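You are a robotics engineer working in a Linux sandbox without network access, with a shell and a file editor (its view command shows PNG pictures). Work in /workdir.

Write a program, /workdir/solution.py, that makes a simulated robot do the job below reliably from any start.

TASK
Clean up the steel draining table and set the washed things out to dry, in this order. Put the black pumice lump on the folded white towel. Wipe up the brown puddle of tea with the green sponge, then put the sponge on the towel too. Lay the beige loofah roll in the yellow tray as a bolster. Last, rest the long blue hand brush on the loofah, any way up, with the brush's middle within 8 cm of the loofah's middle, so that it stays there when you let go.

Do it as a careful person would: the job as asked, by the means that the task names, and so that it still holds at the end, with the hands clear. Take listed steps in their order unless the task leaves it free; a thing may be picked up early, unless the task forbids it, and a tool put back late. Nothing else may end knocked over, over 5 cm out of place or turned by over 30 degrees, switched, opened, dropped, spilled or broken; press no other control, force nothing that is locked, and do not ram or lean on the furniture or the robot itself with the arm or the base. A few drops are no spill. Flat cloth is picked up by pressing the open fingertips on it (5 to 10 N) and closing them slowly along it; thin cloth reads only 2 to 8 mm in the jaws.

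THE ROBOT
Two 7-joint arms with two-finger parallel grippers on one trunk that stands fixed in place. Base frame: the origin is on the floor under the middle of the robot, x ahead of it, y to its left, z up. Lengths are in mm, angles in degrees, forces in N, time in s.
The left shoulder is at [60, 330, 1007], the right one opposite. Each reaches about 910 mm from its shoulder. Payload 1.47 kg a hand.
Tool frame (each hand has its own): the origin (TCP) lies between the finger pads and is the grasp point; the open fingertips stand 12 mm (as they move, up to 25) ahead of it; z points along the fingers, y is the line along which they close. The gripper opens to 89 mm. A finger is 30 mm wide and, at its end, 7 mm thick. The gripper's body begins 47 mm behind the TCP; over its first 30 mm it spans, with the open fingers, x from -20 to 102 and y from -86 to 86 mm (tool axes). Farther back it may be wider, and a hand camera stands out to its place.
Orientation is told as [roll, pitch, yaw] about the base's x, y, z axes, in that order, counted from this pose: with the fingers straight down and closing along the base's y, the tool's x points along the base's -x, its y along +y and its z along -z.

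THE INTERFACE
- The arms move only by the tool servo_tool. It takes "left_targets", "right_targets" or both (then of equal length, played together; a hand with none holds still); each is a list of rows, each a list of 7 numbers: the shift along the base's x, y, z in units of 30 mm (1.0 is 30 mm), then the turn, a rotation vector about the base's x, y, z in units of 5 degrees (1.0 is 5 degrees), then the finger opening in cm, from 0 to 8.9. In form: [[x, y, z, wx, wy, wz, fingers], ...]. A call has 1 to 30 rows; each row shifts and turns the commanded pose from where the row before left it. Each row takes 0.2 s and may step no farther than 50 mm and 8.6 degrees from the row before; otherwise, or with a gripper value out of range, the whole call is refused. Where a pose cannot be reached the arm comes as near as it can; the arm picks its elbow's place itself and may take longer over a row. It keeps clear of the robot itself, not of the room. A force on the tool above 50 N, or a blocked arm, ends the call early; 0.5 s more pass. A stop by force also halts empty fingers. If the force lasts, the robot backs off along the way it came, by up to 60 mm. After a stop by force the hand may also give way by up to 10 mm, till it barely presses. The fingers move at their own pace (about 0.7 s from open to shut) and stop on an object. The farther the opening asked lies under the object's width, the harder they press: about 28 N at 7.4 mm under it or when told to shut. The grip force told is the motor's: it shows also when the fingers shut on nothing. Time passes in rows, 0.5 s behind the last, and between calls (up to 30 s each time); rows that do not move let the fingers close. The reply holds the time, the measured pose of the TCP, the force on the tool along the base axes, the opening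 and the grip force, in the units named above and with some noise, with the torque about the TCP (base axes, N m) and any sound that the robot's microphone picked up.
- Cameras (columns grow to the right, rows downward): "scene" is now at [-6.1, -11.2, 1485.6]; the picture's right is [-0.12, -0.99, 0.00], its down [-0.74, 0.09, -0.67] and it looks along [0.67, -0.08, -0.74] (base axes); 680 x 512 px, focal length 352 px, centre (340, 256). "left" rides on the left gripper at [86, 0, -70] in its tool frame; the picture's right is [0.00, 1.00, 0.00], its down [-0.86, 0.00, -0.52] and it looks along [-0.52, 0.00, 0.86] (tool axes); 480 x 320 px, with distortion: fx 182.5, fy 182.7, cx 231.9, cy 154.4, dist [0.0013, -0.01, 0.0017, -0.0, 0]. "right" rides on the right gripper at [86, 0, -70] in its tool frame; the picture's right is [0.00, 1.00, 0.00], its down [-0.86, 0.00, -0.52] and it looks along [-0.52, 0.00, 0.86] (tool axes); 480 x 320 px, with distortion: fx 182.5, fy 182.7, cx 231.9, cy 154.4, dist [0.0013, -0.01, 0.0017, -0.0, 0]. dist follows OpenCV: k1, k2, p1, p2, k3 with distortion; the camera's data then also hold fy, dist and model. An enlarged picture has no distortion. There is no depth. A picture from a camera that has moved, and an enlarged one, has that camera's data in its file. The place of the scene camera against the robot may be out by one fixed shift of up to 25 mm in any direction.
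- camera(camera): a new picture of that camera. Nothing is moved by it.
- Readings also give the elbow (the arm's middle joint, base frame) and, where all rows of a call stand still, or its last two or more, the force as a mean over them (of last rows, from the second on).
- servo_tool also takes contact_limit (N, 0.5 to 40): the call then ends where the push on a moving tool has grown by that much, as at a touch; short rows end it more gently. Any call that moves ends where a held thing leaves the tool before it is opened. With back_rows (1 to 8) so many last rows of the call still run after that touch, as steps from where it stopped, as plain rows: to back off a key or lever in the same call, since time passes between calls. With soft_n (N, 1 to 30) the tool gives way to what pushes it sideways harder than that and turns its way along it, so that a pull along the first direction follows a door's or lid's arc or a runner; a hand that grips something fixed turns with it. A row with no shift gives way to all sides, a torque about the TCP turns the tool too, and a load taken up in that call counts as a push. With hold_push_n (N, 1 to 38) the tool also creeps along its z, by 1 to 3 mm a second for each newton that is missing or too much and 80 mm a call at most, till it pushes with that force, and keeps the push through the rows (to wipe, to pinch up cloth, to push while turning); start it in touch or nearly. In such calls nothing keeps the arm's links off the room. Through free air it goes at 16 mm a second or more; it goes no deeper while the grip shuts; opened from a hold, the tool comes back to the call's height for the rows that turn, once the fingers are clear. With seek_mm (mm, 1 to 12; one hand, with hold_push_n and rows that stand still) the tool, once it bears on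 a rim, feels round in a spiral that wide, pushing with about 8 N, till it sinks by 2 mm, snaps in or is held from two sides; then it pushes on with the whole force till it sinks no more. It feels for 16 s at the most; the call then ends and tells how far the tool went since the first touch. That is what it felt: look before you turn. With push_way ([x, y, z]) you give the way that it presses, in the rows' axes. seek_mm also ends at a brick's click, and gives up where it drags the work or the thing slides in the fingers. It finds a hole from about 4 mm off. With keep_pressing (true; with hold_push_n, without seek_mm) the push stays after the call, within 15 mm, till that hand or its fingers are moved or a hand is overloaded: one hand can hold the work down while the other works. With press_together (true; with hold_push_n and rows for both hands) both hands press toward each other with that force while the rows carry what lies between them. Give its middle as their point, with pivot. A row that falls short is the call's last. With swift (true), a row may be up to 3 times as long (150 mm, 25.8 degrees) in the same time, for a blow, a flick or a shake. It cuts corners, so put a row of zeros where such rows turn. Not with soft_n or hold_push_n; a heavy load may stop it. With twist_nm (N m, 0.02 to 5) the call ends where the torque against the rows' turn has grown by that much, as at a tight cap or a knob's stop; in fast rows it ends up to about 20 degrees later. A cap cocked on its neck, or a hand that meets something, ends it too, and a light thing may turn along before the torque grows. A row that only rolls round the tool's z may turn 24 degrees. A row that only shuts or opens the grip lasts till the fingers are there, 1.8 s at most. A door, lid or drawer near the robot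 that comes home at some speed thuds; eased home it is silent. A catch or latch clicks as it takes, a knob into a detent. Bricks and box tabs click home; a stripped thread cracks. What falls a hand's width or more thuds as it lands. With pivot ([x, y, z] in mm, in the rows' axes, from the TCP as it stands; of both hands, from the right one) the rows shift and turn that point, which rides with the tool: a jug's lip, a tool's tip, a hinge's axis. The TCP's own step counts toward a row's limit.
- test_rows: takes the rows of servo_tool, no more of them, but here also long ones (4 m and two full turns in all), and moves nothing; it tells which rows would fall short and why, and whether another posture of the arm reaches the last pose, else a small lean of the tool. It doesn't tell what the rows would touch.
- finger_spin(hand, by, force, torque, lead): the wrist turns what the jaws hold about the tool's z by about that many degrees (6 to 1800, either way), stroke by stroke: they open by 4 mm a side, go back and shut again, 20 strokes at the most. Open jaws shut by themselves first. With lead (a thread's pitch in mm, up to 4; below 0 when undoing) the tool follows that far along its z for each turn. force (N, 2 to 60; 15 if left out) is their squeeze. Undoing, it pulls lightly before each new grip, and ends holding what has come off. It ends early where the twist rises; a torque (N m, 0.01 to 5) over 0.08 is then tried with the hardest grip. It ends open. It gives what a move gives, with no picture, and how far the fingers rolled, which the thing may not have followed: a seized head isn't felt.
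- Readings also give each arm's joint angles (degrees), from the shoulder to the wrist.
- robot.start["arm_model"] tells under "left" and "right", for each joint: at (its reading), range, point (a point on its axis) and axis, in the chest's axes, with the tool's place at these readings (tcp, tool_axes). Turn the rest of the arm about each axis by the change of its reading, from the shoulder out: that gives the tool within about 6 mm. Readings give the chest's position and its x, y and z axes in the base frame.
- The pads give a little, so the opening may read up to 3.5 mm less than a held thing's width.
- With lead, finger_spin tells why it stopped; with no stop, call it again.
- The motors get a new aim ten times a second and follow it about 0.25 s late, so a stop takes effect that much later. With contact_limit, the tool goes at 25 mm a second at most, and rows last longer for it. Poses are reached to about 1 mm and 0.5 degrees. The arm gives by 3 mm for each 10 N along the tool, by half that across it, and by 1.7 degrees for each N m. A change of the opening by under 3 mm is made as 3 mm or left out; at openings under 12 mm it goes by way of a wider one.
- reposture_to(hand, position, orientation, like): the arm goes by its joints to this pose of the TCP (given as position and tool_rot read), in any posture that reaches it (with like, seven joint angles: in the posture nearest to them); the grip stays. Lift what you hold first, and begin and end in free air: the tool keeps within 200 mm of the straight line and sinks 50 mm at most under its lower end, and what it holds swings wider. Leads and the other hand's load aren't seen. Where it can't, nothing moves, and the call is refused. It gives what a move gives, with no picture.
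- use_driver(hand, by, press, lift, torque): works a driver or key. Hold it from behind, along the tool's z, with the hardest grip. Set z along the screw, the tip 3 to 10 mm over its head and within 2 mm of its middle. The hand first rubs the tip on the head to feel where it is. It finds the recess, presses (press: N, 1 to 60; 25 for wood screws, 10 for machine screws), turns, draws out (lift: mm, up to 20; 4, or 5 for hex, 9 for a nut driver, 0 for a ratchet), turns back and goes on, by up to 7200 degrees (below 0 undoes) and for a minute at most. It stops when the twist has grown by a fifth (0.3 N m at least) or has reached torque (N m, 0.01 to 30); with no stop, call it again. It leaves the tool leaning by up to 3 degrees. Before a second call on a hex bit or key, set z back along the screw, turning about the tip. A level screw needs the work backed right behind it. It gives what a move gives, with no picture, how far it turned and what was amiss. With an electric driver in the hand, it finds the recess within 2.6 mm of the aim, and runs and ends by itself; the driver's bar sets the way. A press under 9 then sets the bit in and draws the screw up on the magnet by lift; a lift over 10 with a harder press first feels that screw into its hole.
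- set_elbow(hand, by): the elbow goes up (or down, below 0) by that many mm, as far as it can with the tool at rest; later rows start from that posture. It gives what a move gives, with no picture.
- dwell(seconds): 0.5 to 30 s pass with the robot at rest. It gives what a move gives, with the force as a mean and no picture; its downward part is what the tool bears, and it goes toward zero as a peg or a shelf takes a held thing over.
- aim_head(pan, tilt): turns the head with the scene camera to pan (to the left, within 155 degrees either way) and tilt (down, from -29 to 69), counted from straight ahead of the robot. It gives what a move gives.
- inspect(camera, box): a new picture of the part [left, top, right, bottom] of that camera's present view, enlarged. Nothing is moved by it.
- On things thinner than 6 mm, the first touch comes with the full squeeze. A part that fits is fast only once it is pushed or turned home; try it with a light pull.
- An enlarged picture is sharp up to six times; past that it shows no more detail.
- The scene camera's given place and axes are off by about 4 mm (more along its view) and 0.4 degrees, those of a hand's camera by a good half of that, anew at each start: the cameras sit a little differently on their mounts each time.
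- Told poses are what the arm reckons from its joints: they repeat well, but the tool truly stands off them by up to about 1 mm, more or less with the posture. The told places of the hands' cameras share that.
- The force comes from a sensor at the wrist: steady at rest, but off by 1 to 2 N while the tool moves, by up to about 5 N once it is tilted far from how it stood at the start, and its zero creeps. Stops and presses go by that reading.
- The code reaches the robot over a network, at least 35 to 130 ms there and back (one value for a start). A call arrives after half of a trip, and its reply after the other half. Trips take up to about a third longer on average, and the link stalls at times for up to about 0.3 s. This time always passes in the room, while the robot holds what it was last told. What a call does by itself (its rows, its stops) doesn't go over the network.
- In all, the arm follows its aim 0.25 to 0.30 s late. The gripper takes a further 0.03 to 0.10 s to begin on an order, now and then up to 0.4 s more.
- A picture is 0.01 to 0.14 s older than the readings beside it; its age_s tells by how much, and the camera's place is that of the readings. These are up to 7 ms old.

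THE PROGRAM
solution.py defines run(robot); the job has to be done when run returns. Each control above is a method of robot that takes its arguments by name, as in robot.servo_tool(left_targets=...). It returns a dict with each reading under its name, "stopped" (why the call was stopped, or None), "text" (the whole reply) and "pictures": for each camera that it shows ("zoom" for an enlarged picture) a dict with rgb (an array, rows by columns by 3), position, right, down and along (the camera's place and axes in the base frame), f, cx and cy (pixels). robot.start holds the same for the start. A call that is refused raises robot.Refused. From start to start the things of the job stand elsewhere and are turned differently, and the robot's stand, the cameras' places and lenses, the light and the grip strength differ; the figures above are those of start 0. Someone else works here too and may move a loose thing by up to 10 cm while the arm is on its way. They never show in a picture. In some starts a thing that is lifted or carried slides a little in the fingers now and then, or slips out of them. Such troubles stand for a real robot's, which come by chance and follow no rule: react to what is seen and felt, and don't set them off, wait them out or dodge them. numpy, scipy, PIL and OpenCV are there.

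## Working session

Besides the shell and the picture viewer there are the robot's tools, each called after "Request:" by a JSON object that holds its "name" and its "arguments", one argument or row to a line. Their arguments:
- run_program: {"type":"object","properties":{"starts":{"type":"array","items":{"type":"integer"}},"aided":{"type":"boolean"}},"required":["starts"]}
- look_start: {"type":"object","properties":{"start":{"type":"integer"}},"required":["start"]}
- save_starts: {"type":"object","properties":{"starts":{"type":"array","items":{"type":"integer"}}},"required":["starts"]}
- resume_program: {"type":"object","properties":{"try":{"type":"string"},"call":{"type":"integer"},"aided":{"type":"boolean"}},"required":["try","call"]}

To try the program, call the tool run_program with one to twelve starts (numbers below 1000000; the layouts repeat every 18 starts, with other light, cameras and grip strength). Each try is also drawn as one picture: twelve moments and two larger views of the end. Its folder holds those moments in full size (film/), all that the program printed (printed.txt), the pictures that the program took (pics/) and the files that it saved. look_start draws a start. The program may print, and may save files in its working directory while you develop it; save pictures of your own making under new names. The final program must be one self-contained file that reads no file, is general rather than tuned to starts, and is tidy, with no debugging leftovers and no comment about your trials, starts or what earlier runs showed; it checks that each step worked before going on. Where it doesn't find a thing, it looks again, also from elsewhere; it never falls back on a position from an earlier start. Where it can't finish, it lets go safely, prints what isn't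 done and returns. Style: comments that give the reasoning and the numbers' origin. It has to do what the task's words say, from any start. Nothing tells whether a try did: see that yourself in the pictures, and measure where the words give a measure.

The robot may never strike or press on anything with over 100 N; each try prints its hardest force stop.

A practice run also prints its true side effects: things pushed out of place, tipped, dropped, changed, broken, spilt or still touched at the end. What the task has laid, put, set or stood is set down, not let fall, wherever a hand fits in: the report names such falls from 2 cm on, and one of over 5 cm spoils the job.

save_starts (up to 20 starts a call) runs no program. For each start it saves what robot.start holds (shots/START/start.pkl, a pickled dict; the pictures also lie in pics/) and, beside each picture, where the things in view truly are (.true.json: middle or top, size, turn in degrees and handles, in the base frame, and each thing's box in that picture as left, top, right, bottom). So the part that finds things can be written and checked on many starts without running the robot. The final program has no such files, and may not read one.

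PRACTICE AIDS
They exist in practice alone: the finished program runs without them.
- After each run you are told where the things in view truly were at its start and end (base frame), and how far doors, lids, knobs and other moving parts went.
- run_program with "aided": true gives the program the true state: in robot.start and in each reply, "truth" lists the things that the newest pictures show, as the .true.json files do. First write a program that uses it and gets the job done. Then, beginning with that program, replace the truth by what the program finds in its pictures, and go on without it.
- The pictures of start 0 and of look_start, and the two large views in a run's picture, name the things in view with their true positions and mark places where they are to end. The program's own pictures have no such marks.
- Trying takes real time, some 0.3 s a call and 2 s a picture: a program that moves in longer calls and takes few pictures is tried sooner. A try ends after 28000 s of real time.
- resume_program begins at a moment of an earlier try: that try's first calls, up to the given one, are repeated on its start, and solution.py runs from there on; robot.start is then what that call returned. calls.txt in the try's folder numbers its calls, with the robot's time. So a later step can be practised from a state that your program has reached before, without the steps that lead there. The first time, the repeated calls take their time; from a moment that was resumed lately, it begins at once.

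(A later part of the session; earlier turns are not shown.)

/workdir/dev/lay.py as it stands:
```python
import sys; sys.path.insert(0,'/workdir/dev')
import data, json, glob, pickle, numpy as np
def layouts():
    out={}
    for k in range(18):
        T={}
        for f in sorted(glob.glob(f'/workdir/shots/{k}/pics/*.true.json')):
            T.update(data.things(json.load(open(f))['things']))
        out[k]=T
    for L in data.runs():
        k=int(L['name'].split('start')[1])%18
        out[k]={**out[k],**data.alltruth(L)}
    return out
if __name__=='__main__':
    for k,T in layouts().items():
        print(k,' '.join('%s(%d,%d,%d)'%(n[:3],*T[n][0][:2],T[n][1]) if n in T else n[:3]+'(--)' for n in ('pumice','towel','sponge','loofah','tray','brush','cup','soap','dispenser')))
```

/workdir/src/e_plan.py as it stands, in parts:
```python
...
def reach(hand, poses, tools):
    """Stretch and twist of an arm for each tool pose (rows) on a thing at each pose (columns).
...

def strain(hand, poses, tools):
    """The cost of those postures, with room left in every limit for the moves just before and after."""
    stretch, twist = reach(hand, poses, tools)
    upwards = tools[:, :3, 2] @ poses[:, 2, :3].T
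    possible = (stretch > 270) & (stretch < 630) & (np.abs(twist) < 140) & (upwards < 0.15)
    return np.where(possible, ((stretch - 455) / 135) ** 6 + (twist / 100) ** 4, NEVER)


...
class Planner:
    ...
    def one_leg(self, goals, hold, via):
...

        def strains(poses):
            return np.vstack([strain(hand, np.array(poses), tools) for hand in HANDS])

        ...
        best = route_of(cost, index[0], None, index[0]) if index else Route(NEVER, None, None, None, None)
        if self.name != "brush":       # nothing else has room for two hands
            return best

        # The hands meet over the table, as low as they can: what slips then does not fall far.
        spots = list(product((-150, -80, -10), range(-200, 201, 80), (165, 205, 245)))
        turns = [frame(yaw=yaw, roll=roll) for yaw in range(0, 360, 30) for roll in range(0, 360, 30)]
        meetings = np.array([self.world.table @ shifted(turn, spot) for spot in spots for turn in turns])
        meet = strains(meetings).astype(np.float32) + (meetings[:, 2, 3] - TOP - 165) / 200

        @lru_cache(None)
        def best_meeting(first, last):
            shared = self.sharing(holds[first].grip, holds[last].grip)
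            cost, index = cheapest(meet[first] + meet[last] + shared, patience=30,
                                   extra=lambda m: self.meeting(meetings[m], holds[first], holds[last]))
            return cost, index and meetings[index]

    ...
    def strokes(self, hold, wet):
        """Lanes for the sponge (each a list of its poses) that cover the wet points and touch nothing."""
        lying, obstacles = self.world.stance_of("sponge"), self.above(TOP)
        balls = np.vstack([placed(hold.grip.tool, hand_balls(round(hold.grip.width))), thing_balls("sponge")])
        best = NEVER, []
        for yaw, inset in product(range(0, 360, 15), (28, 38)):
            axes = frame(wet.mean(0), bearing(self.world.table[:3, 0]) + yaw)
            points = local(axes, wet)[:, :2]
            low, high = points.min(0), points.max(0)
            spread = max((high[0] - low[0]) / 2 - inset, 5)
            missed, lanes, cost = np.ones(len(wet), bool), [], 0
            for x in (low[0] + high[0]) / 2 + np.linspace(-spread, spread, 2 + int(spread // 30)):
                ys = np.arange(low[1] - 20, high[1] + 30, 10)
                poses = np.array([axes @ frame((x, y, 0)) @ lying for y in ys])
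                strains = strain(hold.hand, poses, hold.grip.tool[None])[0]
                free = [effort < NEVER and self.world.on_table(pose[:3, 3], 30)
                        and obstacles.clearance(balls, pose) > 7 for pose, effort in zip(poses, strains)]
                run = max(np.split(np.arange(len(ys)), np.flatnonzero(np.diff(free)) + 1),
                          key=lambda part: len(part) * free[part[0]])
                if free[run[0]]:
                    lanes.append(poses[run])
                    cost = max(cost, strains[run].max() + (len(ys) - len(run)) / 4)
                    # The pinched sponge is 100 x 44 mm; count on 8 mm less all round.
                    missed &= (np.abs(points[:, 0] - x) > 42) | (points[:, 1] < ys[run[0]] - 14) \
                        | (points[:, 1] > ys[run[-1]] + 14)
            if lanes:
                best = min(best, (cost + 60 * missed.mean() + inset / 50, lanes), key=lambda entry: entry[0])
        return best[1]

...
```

```bash
cd /workdir && python3 - <<'EOF'
s=open('src/e_plan.py').read()
s=s.replace('''def strain(hand, poses, tools):
    """The cost of those postures, with room left in every limit for the moves just before and after."""
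    stretch, twist = reach(hand, poses, tools)
    upwards = tools[:, :3, 2] @ poses[:, 2, :3].T
    possible = (stretch > 270) & (stretch < 630) & (np.abs(twist) < 140) & (upwards < 0.15)
''','''def strain(hand, poses, tools, lean=55):
    """The cost of those postures, with room left in every limit for the moves just before and after.
    At the table a hand cannot lean by more than about 55 degrees; in the air it may."""
    stretch, twist = reach(hand, poses, tools)
    steep = -tools[:, :3, 2] @ poses[:, 2, :3].T > np.cos(np.radians(lean))
    possible = steep & (stretch > 270) & (stretch < 630) & (np.abs(twist) < 140)
''')
s=s.replace('''        def strains(poses):
            return np.vstack([strain(hand, np.array(poses), tools) for hand in HANDS])''','''        def strains(poses, **limits):
            return np.vstack([strain(hand, np.array(poses), tools, **limits) for hand in HANDS])''')
s=s.replace("meet = strains(meetings).astype","meet = strains(meetings, lean=98).astype")
s=s.replace('''            if lanes:
                best = min(best, (cost + 60 * missed.mean() + inset / 50, lanes), key=lambda entry: entry[0])''','''            # Strokes along the table's front edge push no tea over it.
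            cost += 60 * missed.mean() + inset / 50 + abs(np.sin(np.radians(yaw)))
            if lanes and cost < best[0]:
                best = cost, lanes''')
open('src/e_plan.py','w').write(s)
EOF
python3 dev/p1.py | cut -c1-260
```

```text
{'pumice': 72, 'sponge': 24, 'loofah': 164, 'brush': 194} 181
0
    pumice 8.7 L[x0 w52 lean0 st525 tw87] take0.0/76  L[x0 w52 lean0 st435 tw-6] leave0.0 [510. 130. 875.] gc0.2 RELAY 0.8s
    pumice 0.2 R[x-3 w40 lean12 st529 tw-17] take0.0/74  R[x-3 w40 lean12 st507 tw2] leave0.0 [ 668. -350.  929.] gc0.0  0.5s
    sponge 0.2 R[x-2 w66 lean12 st393 tw48] take0.0/89  R[x-2 w66 lean12 st509 tw-8] leave0.0 [ 664. -254.  930.] gc0.0  0.1s
      lanes [([-209.0, -3.0], [-209.0, 107.0]), ([-185.0, -3.0], [-185.0, 107.0])] 0.7s
    loofah 2.6 L[x-19 w61 lean32 st506 tw16] take0.3/85  L[x-19 w61 lean32 st566 tw5] leave0.0 [735.  31. 894.] gc0.0  0.2s
    brush 6.6 R[x32 w36 lean32 st582 tw-20] take0.1/60 MEET [ 680.   10. 1025.] yaw180 R[x32 w36 lean90 st420 tw-3] L[x73 w36 lean90 st401 tw3] L[x73 w36 lean22 st560 tw5] leave0.0 [771.  18. 949.] gc0.0  0.7s
1
    pumice 3.0 L[x4 w47 lean22 st310 tw78] take0.0/71  L[x4 w47 lean22 st553 tw4] leave0.0 [ 522. -200.  929.] gc0.0  0.2s
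    sponge 0.2 R[x-2 w66 lean12 st435 tw37] take0.0/89  R[x-2 w66 lean12 st474 tw2] leave0.0 [ 618. -200.  930.] gc0.0  0.1s
      lanes [([-196.0, -7.0], [-224.0, 99.0]), ([-171.0, -0.0], [-199.0, 106.0])] 0.7s
    loofah 1.6 L[x-2 w61 lean12 st496 tw65] take0.0/89  L[x-2 w61 lean12 st585 tw-72] leave0.0 [689. 123. 894.] gc0.2  0.4s
    brush 10.6 R[x99 w36 lean42 st610 tw68] take0.0/70 MEET [ 680.  110. 1025.] yaw180 R[x99 w36 lean90 st415 tw-10] L[x53 w36 lean90 st404 tw2] L[x53 w36 lean22 st583 tw-74] leave0.0 [690.  85. 949.] gc0.0  1.8s
2
    pumice 2.5 R[x-4 w47 lean22 st559 tw31] take1.3/65  R[x-4 w47 lean22 st490 tw-4] leave0.0 [ 696. -289.  929.] gc0.0  0.3s
    sponge 1.3 R[x-3 w66 lean22 st364 tw51] take0.0/89  R[x-3 w66 lean22 st576 tw-1] leave0.1 [ 786. -323.  930.] gc0.0  0.2s
      lanes [([-209.0, -3.0], [-209.0, 107.0]), ([-185.0, -3.0], [-185.0, 107.0])] 0.7s
    loofah 0.9 L[x4 w61 lean22 st485 tw10] take0.0/89  L[x4 w61 lean22 st572 tw23] leave0.0 [713.  18. 894.] gc0.0  0.2s
    brush 7.9 R[x59 w36 lean42 st596 tw-20] take0.0/70 MEET [ 610.   10. 1025.] yaw0 R[x59 w36 lean90 st430 tw-4] L[x20 w36 lean90 st423 tw3] L[x20 w36 lean22 st570 tw23] leave0.0 [675.  21. 949.] gc0.0  0.7s
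3
    pumice 0.8 R[x5 w40 lean22 st528 tw-1] take0.0/74  R[x5 w40 lean22 st564 tw-3] leave0.0 [ 773. -294.  929.] gc0.0  0.4s
    sponge 1.6 R[x-5 w66 lean32 st351 tw51] take0.0/89  R[x-5 w66 lean32 st566 tw7] leave0.0 [ 805. -204.  930.] gc0.0  0.1s
      lanes [([-202.0, -3.0], [-202.0, 107.0]), ([-192.0, -3.0], [-192.0, 47.0])] 0.6s
    loofah 1.8 L[x-4 w61 lean26 st472 tw11] take0.1/85  L[x-4 w61 lean22 st520 tw34] leave0.0 [663.  52. 894.] gc0.5  0.2s
    brush 7.0 R[x75 w36 lean32 st555 tw-26] take1.3/54 MEET [ 540. -100. 1025.] yaw-120 R[x75 w36 lean90 st519 tw-2] L[x22 w36 lean90 st400 tw-41] L[x22 w36 lean12 st560 tw32] leave0.0 [625.  49. 949.] gc0.0  0.5s
4
    pumice 0.9 R[x-5 w40 lean22 st574 tw17] take0.0/74  R[x-5 w40 lean22 st491 tw7] leave0.0 [ 691. -234.  929.] gc0.0  0.3s
    sponge 0.2 R[x-2 w66 lean12 st456 tw45] take0.0/89  R[x-2 w66 lean12 st445 tw6] leave0.0 [ 595. -246.  930.] gc0.0  0.1s
      lanes [([-196.0, -7.0], [-224.0, 99.0]), ([-171.0, -0.0], [-199.0, 106.0])] 0.6s
    loofah 3.6 L[x-6 w61 lean35 st552 tw103] take0.0/89  L[x-6 w61 lean32 st552 tw23] leave0.0 [747.  50. 894.] gc0.5  0.3s
    brush 9.5 R[x-4 w36 lean42 st563 tw-16] take0.0/70 MEET [ 660.   60. 1025.] yaw0 R[x-4 w36 lean90 st443 tw-5] L[x43 w36 lean90 st484 tw2] L[x43 w36 lean22 st607 tw20] leave0.0 [709.  53. 949.] gc0.0  1.6s
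5
    pumice 2.3 R[x-0 w54 lean32 st565 tw30] take0.0/88  R[x-0 w54 lean32 st418 tw9] leave0.0 [ 659. -250.  929.] gc0.0  0.3s
    sponge 0.1 R[x0 w66 lean0 st453 tw40] take0.0/89  R[x0 w66 lean0 st470 tw6] leave0.0 [ 563. -250.  930.] gc0.0  0.1s
      lanes [([-209.0, -3.0], [-209.0, 107.0]), ([-185.0, -3.0], [-185.0, 107.0])] 0.6s
    loofah 1.0 L[x4 w61 lean22 st502 tw10] take0.0/89  L[x4 w61 lean22 st574 tw25] leave0.0 [736.  67. 894.] gc0.0  0.2s
    brush 6.6 R[x34 w36 lean42 st552 tw-13] take0.0/70 MEET [ 680.   60. 1025.] yaw180 R[x34 w36 lean90 st435 tw-5] L[x73 w36 lean90 st389 tw3] L[x73 w36 lean22 st558 tw26] leave0.0 [774.  68. 949.] gc0.0  0.6s
6
    pumice 1.5 R[x0 w54 lean22 st530 tw-11] take0.0/78  R[x0 w54 lean22 st440 tw9] leave0.0 [ 639. -254.  929.] gc0.0  0.4s
    sponge 0.6 R[x-3 w66 lean22 st380 tw46] take0.0/89  R[x-3 w66 lean22 st533 tw8] leave0.0 [ 735. -240.  930.] gc0.0  0.1s
      lanes [([-209.0, -3.0], [-209.0, 107.0]), ([-185.0, -3.0], [-185.0, 107.0])] 0.6s
    loofah 2.3 L[x-4 w61 lean22 st541 tw80] take0.0/89  L[x-4 w61 lean22 st593 tw-66] leave0.0 [712.  80. 894.] gc0.0  0.4s
    brush 8.4 R[x59 w36 lean42 st574 tw-18] take0.0/70 MEET [ 610.   60. 1025.] yaw0 R[x59 w36 lean90 st454 tw-5] L[x20 w36 lean90 st412 tw2] L[x20 w36 lean22 st600 tw-66] leave0.0 [707. 118. 949.] gc0.0  0.6s
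7
    pumice 2.0 R[x3 w52 lean32 st547 tw-22] take0.0/86  R[x3 w52 lean32 st393 tw23] leave0.0 [ 619. -210.  929.] gc0.0  0.3s
    sponge 0.3 R[x-2 w66 lean12 st477 tw40] take0.0/89  R[x-2 w66 lean12 st389 tw-16] leave0.0 [ 523. -206.  930.] gc0.0  0.1s
      lanes [([-174.0, -2.0], [-234.0, 101.0]), ([-165.0, 3.0], [-225.0, 106.0])] 0.5s
    loofah 2.4 L[x-4 w61 lean22 st574 tw92] take0.0/89  L[x-4 w61 lean22 st578 tw60] leave0.0 [729. 151. 894.] gc0.0  0.3s
    brush 8.1 R[x77 w36 lean42 st574 tw-33] take0.0/70 MEET [ 660.  110. 1025.] yaw180 R[x77 w36 lean90 st416 tw-10] L[x30 w36 lean90 st407 tw2] L[x30 w36 lean22 st596 tw58] leave0.0 [758. 175. 949.] gc0.0  0.5s
8
    pumice 2.0 L[x7 w40 lean32 st431 tw-83] take0.0/74  L[x7 w40 lean32 st576 tw5] leave0.0 [ 564. -250.  929.] gc0.0  0.4s
    sponge 0.2 R[x-2 w66 lean12 st412 tw42] take0.0/89  R[x-2 w66 lean12 st505 tw8] leave0.0 [ 660. -250.  930.] gc0.0  0.1s
      lanes [([-209.0, -3.0], [-209.0, 107.0]), ([-185.0, -3.0], [-185.0, 107.0])] 0.7s
    loofah 1.6 L[x-2 w61 lean12 st527 tw82] take0.7/79  L[x-2 w61 lean12 st564 tw13] leave0.0 [678.  52. 894.] gc0.0  0.4s
    brush 5.4 R[x32 w36 lean32 st537 tw-23] take0.0/60 MEET [ 680.   60. 1025.] yaw180 R[x32 w36 lean90 st441 tw-3] L[x71 w36 lean90 st426 tw2] L[x71 w36 lean12 st549 tw13] leave0.0 [715.  44. 949.] gc0.0  0.7s
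9
    pumice 1.4 R[x-2 w52 lean22 st542 tw-26] take0.0/86  R[x-2 w52 lean22 st486 tw-8] leave0.0 [ 689. -257.  929.] gc0.0  0.4s
    sponge 0.1 R[x0 w66 lean0 st453 tw40] take0.0/89  R[x0 w66 lean0 st497 tw-5] leave0.0 [ 597. -283.  930.] gc0.0  0.1s
      lanes [([-209.0, -3.0], [-209.0, 107.0]), ([-185.0, -3.0], [-185.0, 107.0])] 0.7s
    loofah 1.0 L[x-4 w61 lean22 st547 tw-72] take0.0/85  L[x-4 w61 lean22 st557 tw27] leave0.0 [709.  50. 894.] gc0.0  0.3s
    brush 6.5 R[x75 w36 lean32 st546 tw-26] take0.3/60 MEET [ 680.  220. 1025.] yaw180 R[x75 w36 lean90 st502 tw-6] L[x30 w36 lean90 st438 tw2] L[x30 w36 lean22 st578 tw25] leave0.0 [747.  50. 949.] gc0.0  0.6s
10
    pumice 1.3 R[x3 w47 lean15 st541 tw71] take0.0/81  R[x3 w47 lean15 st351 tw-1] leave0.0 [ 212. -586.  929.] gc0.0  0.4s
    sponge 3.0 R[x2 w66 lean15 st300 tw31] take0.0/89  R[x2 w66 lean15 st336 tw-4] leave0.0 [ 274. -512.  930.] gc0.0  0.0s
      lanes [([-202.0, -3.0], [-202.0, 107.0]), ([-192.0, 77.0], [-192.0, 107.0])] 0.6s
    loofah 0.3 R[x-2 w61 lean12 st543 tw4] take0.0/89  R[x-2 w61 lean12 st386 tw45] leave0.0 [ 538. -354.  894.] gc0.0  0.2s
    brush 23.7 R[x52 w36 lean15 st459 tw124] take0.0/70 MEET [ 404. -361. 1025.] yaw-15 R[x52 w36 lean90 st440 tw-3] L[x-2 w36 lean90 st510 tw8] L[x-2 w36 lean29 st599 tw30] leave2.7 [ 326. -396.  890.] gc3.9 RELAY 3.1s
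    brush 5.4 R[x52 w36 lean18 st346 tw-25] take4.9/48  R[x52 w36 lean15 st506 tw41] leave0.0 [ 508. -378.  949.] gc0.0  0.7s
11
    pumice 0.1 R[x0 w40 lean0 st550 tw9] take0.0/74  R[x0 w40 lean0 st498 tw-4] leave0.0 [ 598. -295.  929.] gc0.0  0.5s
    sponge 0.3 R[x-2 w66 lean12 st393 tw48] take0.0/89  R[x-2 w66 lean12 st530 tw-1] leave0.0 [ 692. -319.  930.] gc0.0  0.1s
      lanes [([-196.0, -7.0], [-224.0, 99.0]), ([-171.0, -0.0], [-199.0, 106.0])] 0.6s
    loofah 2.1 L[x27 w61 lean12 st534 tw-94] take0.0/89  L[x27 w61 lean12 st545 tw41] leave0.0 [667.  55. 894.] gc0.0  0.5s
    brush 5.7 R[x75 w36 lean32 st533 tw-21] take0.0/70 MEET [ 680.  170. 1025.] yaw180 R[x75 w36 lean90 st468 tw-5] L[x30 w36 lean90 st430 tw2] L[x30 w36 lean22 st551 tw40] leave0.0 [704.  64. 949.] gc0.0  0.7s
12
    pumice 0.6 R[x-5 w40 lean22 st548 tw-15] take0.0/74  R[x-5 w40 lean22 st471 tw-0] leave0.0 [ 678. -328.  929.] gc0.0  0.3s
    sponge 0.2 R[x-2 w66 lean12 st393 tw48] take0.0/89  R[x-2 w66 lean12 st523 tw6] leave0.0 [ 676. -232.  930.] gc0.0  0.1s
      lanes [([-209.0, -3.0], [-209.0, 107.0]), ([-185.0, -3.0], [-185.0, 107.0])] 0.6s
    loofah 1.3 L[x-4 w61 lean22 st530 tw86] take0.0/89  L[x-4 w61 lean22 st561 tw18] leave0.0 [706.  22. 894.] gc0.0  0.4s
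    brush 7.2 R[x30 w36 lean22 st598 tw-18] take0.7/54 MEET [ 610. -230. 1025.] yaw180 R[x30 w36 lean90 st377 tw-2] L[x73 w36 lean90 st473 tw4] L[x73 w36 lean22 st544 tw18] leave0.0 [743.  15. 949.] gc0.0  0.6s
13
    pumice 2.1 R[x-0 w54 lean22 st580 tw-33] take0.0/88  R[x-0 w54 lean22 st420 tw8] leave0.0 [ 618. -250.  929.] gc0.0  0.3s
    sponge 0.1 R[x0 w66 lean0 st453 tw40] take0.0/89  R[x0 w66 lean0 st433 tw5] leave0.0 [ 522. -250.  930.] gc0.0  0.1s
      lanes [([-209.0, -3.0], [-209.0, 107.0]), ([-185.0, -3.0], [-185.0, 107.0])] 0.6s
    loofah 2.0 L[x-6 w61 lean32 st524 tw86] take0.0/85  L[x-6 w61 lean32 st544 tw-76] leave0.0 [660.  80. 894.] gc0.0  0.4s
    brush 6.4 R[x73 w36 lean22 st554 tw-25] take0.3/60 MEET [ 610.  220. 1025.] yaw180 R[x73 w36 lean90 st455 tw-4] L[x28 w36 lean90 st415 tw2] L[x28 w36 lean12 st589 tw-68] leave0.0 [660.  42. 949.] gc0.0  0.9s
14
    pumice 1.1 R[x4 w47 lean22 st551 tw25] take0.0/81  R[x4 w47 lean22 st466 tw8] leave0.0 [ 666. -243.  929.] gc0.0  0.3s
    sponge 0.8 R[x-3 w66 lean22 st380 tw46] take0.0/89  R[x-3 w66 lean22 st560 tw-8] leave0.0 [ 762. -241.  930.] gc0.0  0.2s
      lanes [([-209.0, -3.0], [-209.0, 107.0]), ([-185.0, -3.0], [-185.0, 107.0])] 0.6s
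    loofah 10.2 L[x6 w61 lean35 st456 tw8] take7.2/73  L[x6 w61 lean32 st565 tw-69] leave0.1 [701.  80. 894.] gc0.7  0.5s
    brush 8.7 R[x16 w36 lean42 st566 tw-37] take0.0/70 MEET [ 540. -100. 1025.] yaw30 R[x16 w36 lean90 st378 tw-2] L[x63 w36 lean90 st417 tw47] L[x63 w36 lean22 st605 tw-62] leave0.0 [696. 118. 949.] gc0.0  0.6s
15
    pumice 0.8 R[x5 w40 lean22 st568 tw-14] take0.0/74  R[x5 w40 lean22 st470 tw6] leave0.0 [ 668. -228.  929.] gc0.0  0.3s
    sponge 0.8 R[x-3 w66 lean22 st380 tw46] take0.0/89  R[x-3 w66 lean22 st562 tw8] leave0.0 [ 764. -234.  930.] gc0.0  0.2s
      lanes [([-209.0, -3.0], [-209.0, 107.0]), ([-185.0, -3.0], [-185.0, 107.0])] 0.6s
    loofah NO ROUTE
    brush 6.5 R[x73 w36 lean22 st577 tw-24] take0.0/70 MEET [ 540. -180. 1025.] yaw-120 R[x73 w36 lean90 st577 tw-3] L[x22 w36 lean90 st451 tw-13] L[x22 w36 lean12 st531 tw10] leave0.7 [658. 230. 945.] gc0.0  1.2s
16
    pumice 0.2 R[x3 w40 lean12 st536 tw-40] take0.0/74  R[x3 w40 lean12 st494 tw-3] leave0.0 [ 654. -298.  929.] gc0.0  0.4s
    sponge 0.7 R[x-3 w66 lean22 st410 tw53] take0.0/89  R[x-3 w66 lean22 st543 tw-3] leave0.0 [ 750. -298.  930.] gc0.0  0.1s
      lanes [([-209.0, -3.0], [-209.0, 107.0]), ([-185.0, -3.0], [-185.0, 107.0])] 0.6s
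    loofah 1.2 L[x6 w61 lean32 st524 tw16] take0.0/89  L[x6 w61 lean32 st553 tw35] leave0.0 [721.  12. 894.] gc0.0  0.2s
    brush 7.7 R[x57 w36 lean42 st570 tw-23] take0.0/70 MEET [ 730.   10. 1025.] yaw180 R[x57 w36 lean90 st434 tw-4] L[x95 w36 lean90 st427 tw2] L[x95 w36 lean22 st554 tw33] leave0.0 [759.  13. 949.] gc0.0  0.6s
17
    pumice 1.0 L[x-5 w40 lean22 st338 tw-3] take0.0/74  L[x-5 w40 lean22 st551 tw2] leave0.0 [ 537. -184.  929.] gc0.0  0.3s
    sponge 0.2 R[x-2 w66 lean12 st435 tw37] take0.0/89  R[x-2 w66 lean12 st488 tw-13] leave0.0 [ 631. -200.  930.] gc0.0  0.1s
      lanes [([-196.0, -7.0], [-224.0, 99.0]), ([-171.0, -0.0], [-199.0, 106.0])] 0.6s
    loofah 1.1 L[x2 w61 lean12 st531 tw-65] take0.0/89  L[x2 w61 lean12 st575 tw-74] leave0.0 [678. 130. 894.] gc0.0  0.4s
    brush 6.9 R[x75 w36 lean32 st556 tw-31] take0.3/60 MEET [ 680.  190. 1025.] yaw180 R[x75 w36 lean90 st481 tw-5] L[x30 w36 lean90 st432 tw2] L[x30 w36 lean22 st579 tw-74] leave0.0 [678.  92. 949.] gc0.0  0.7s
```

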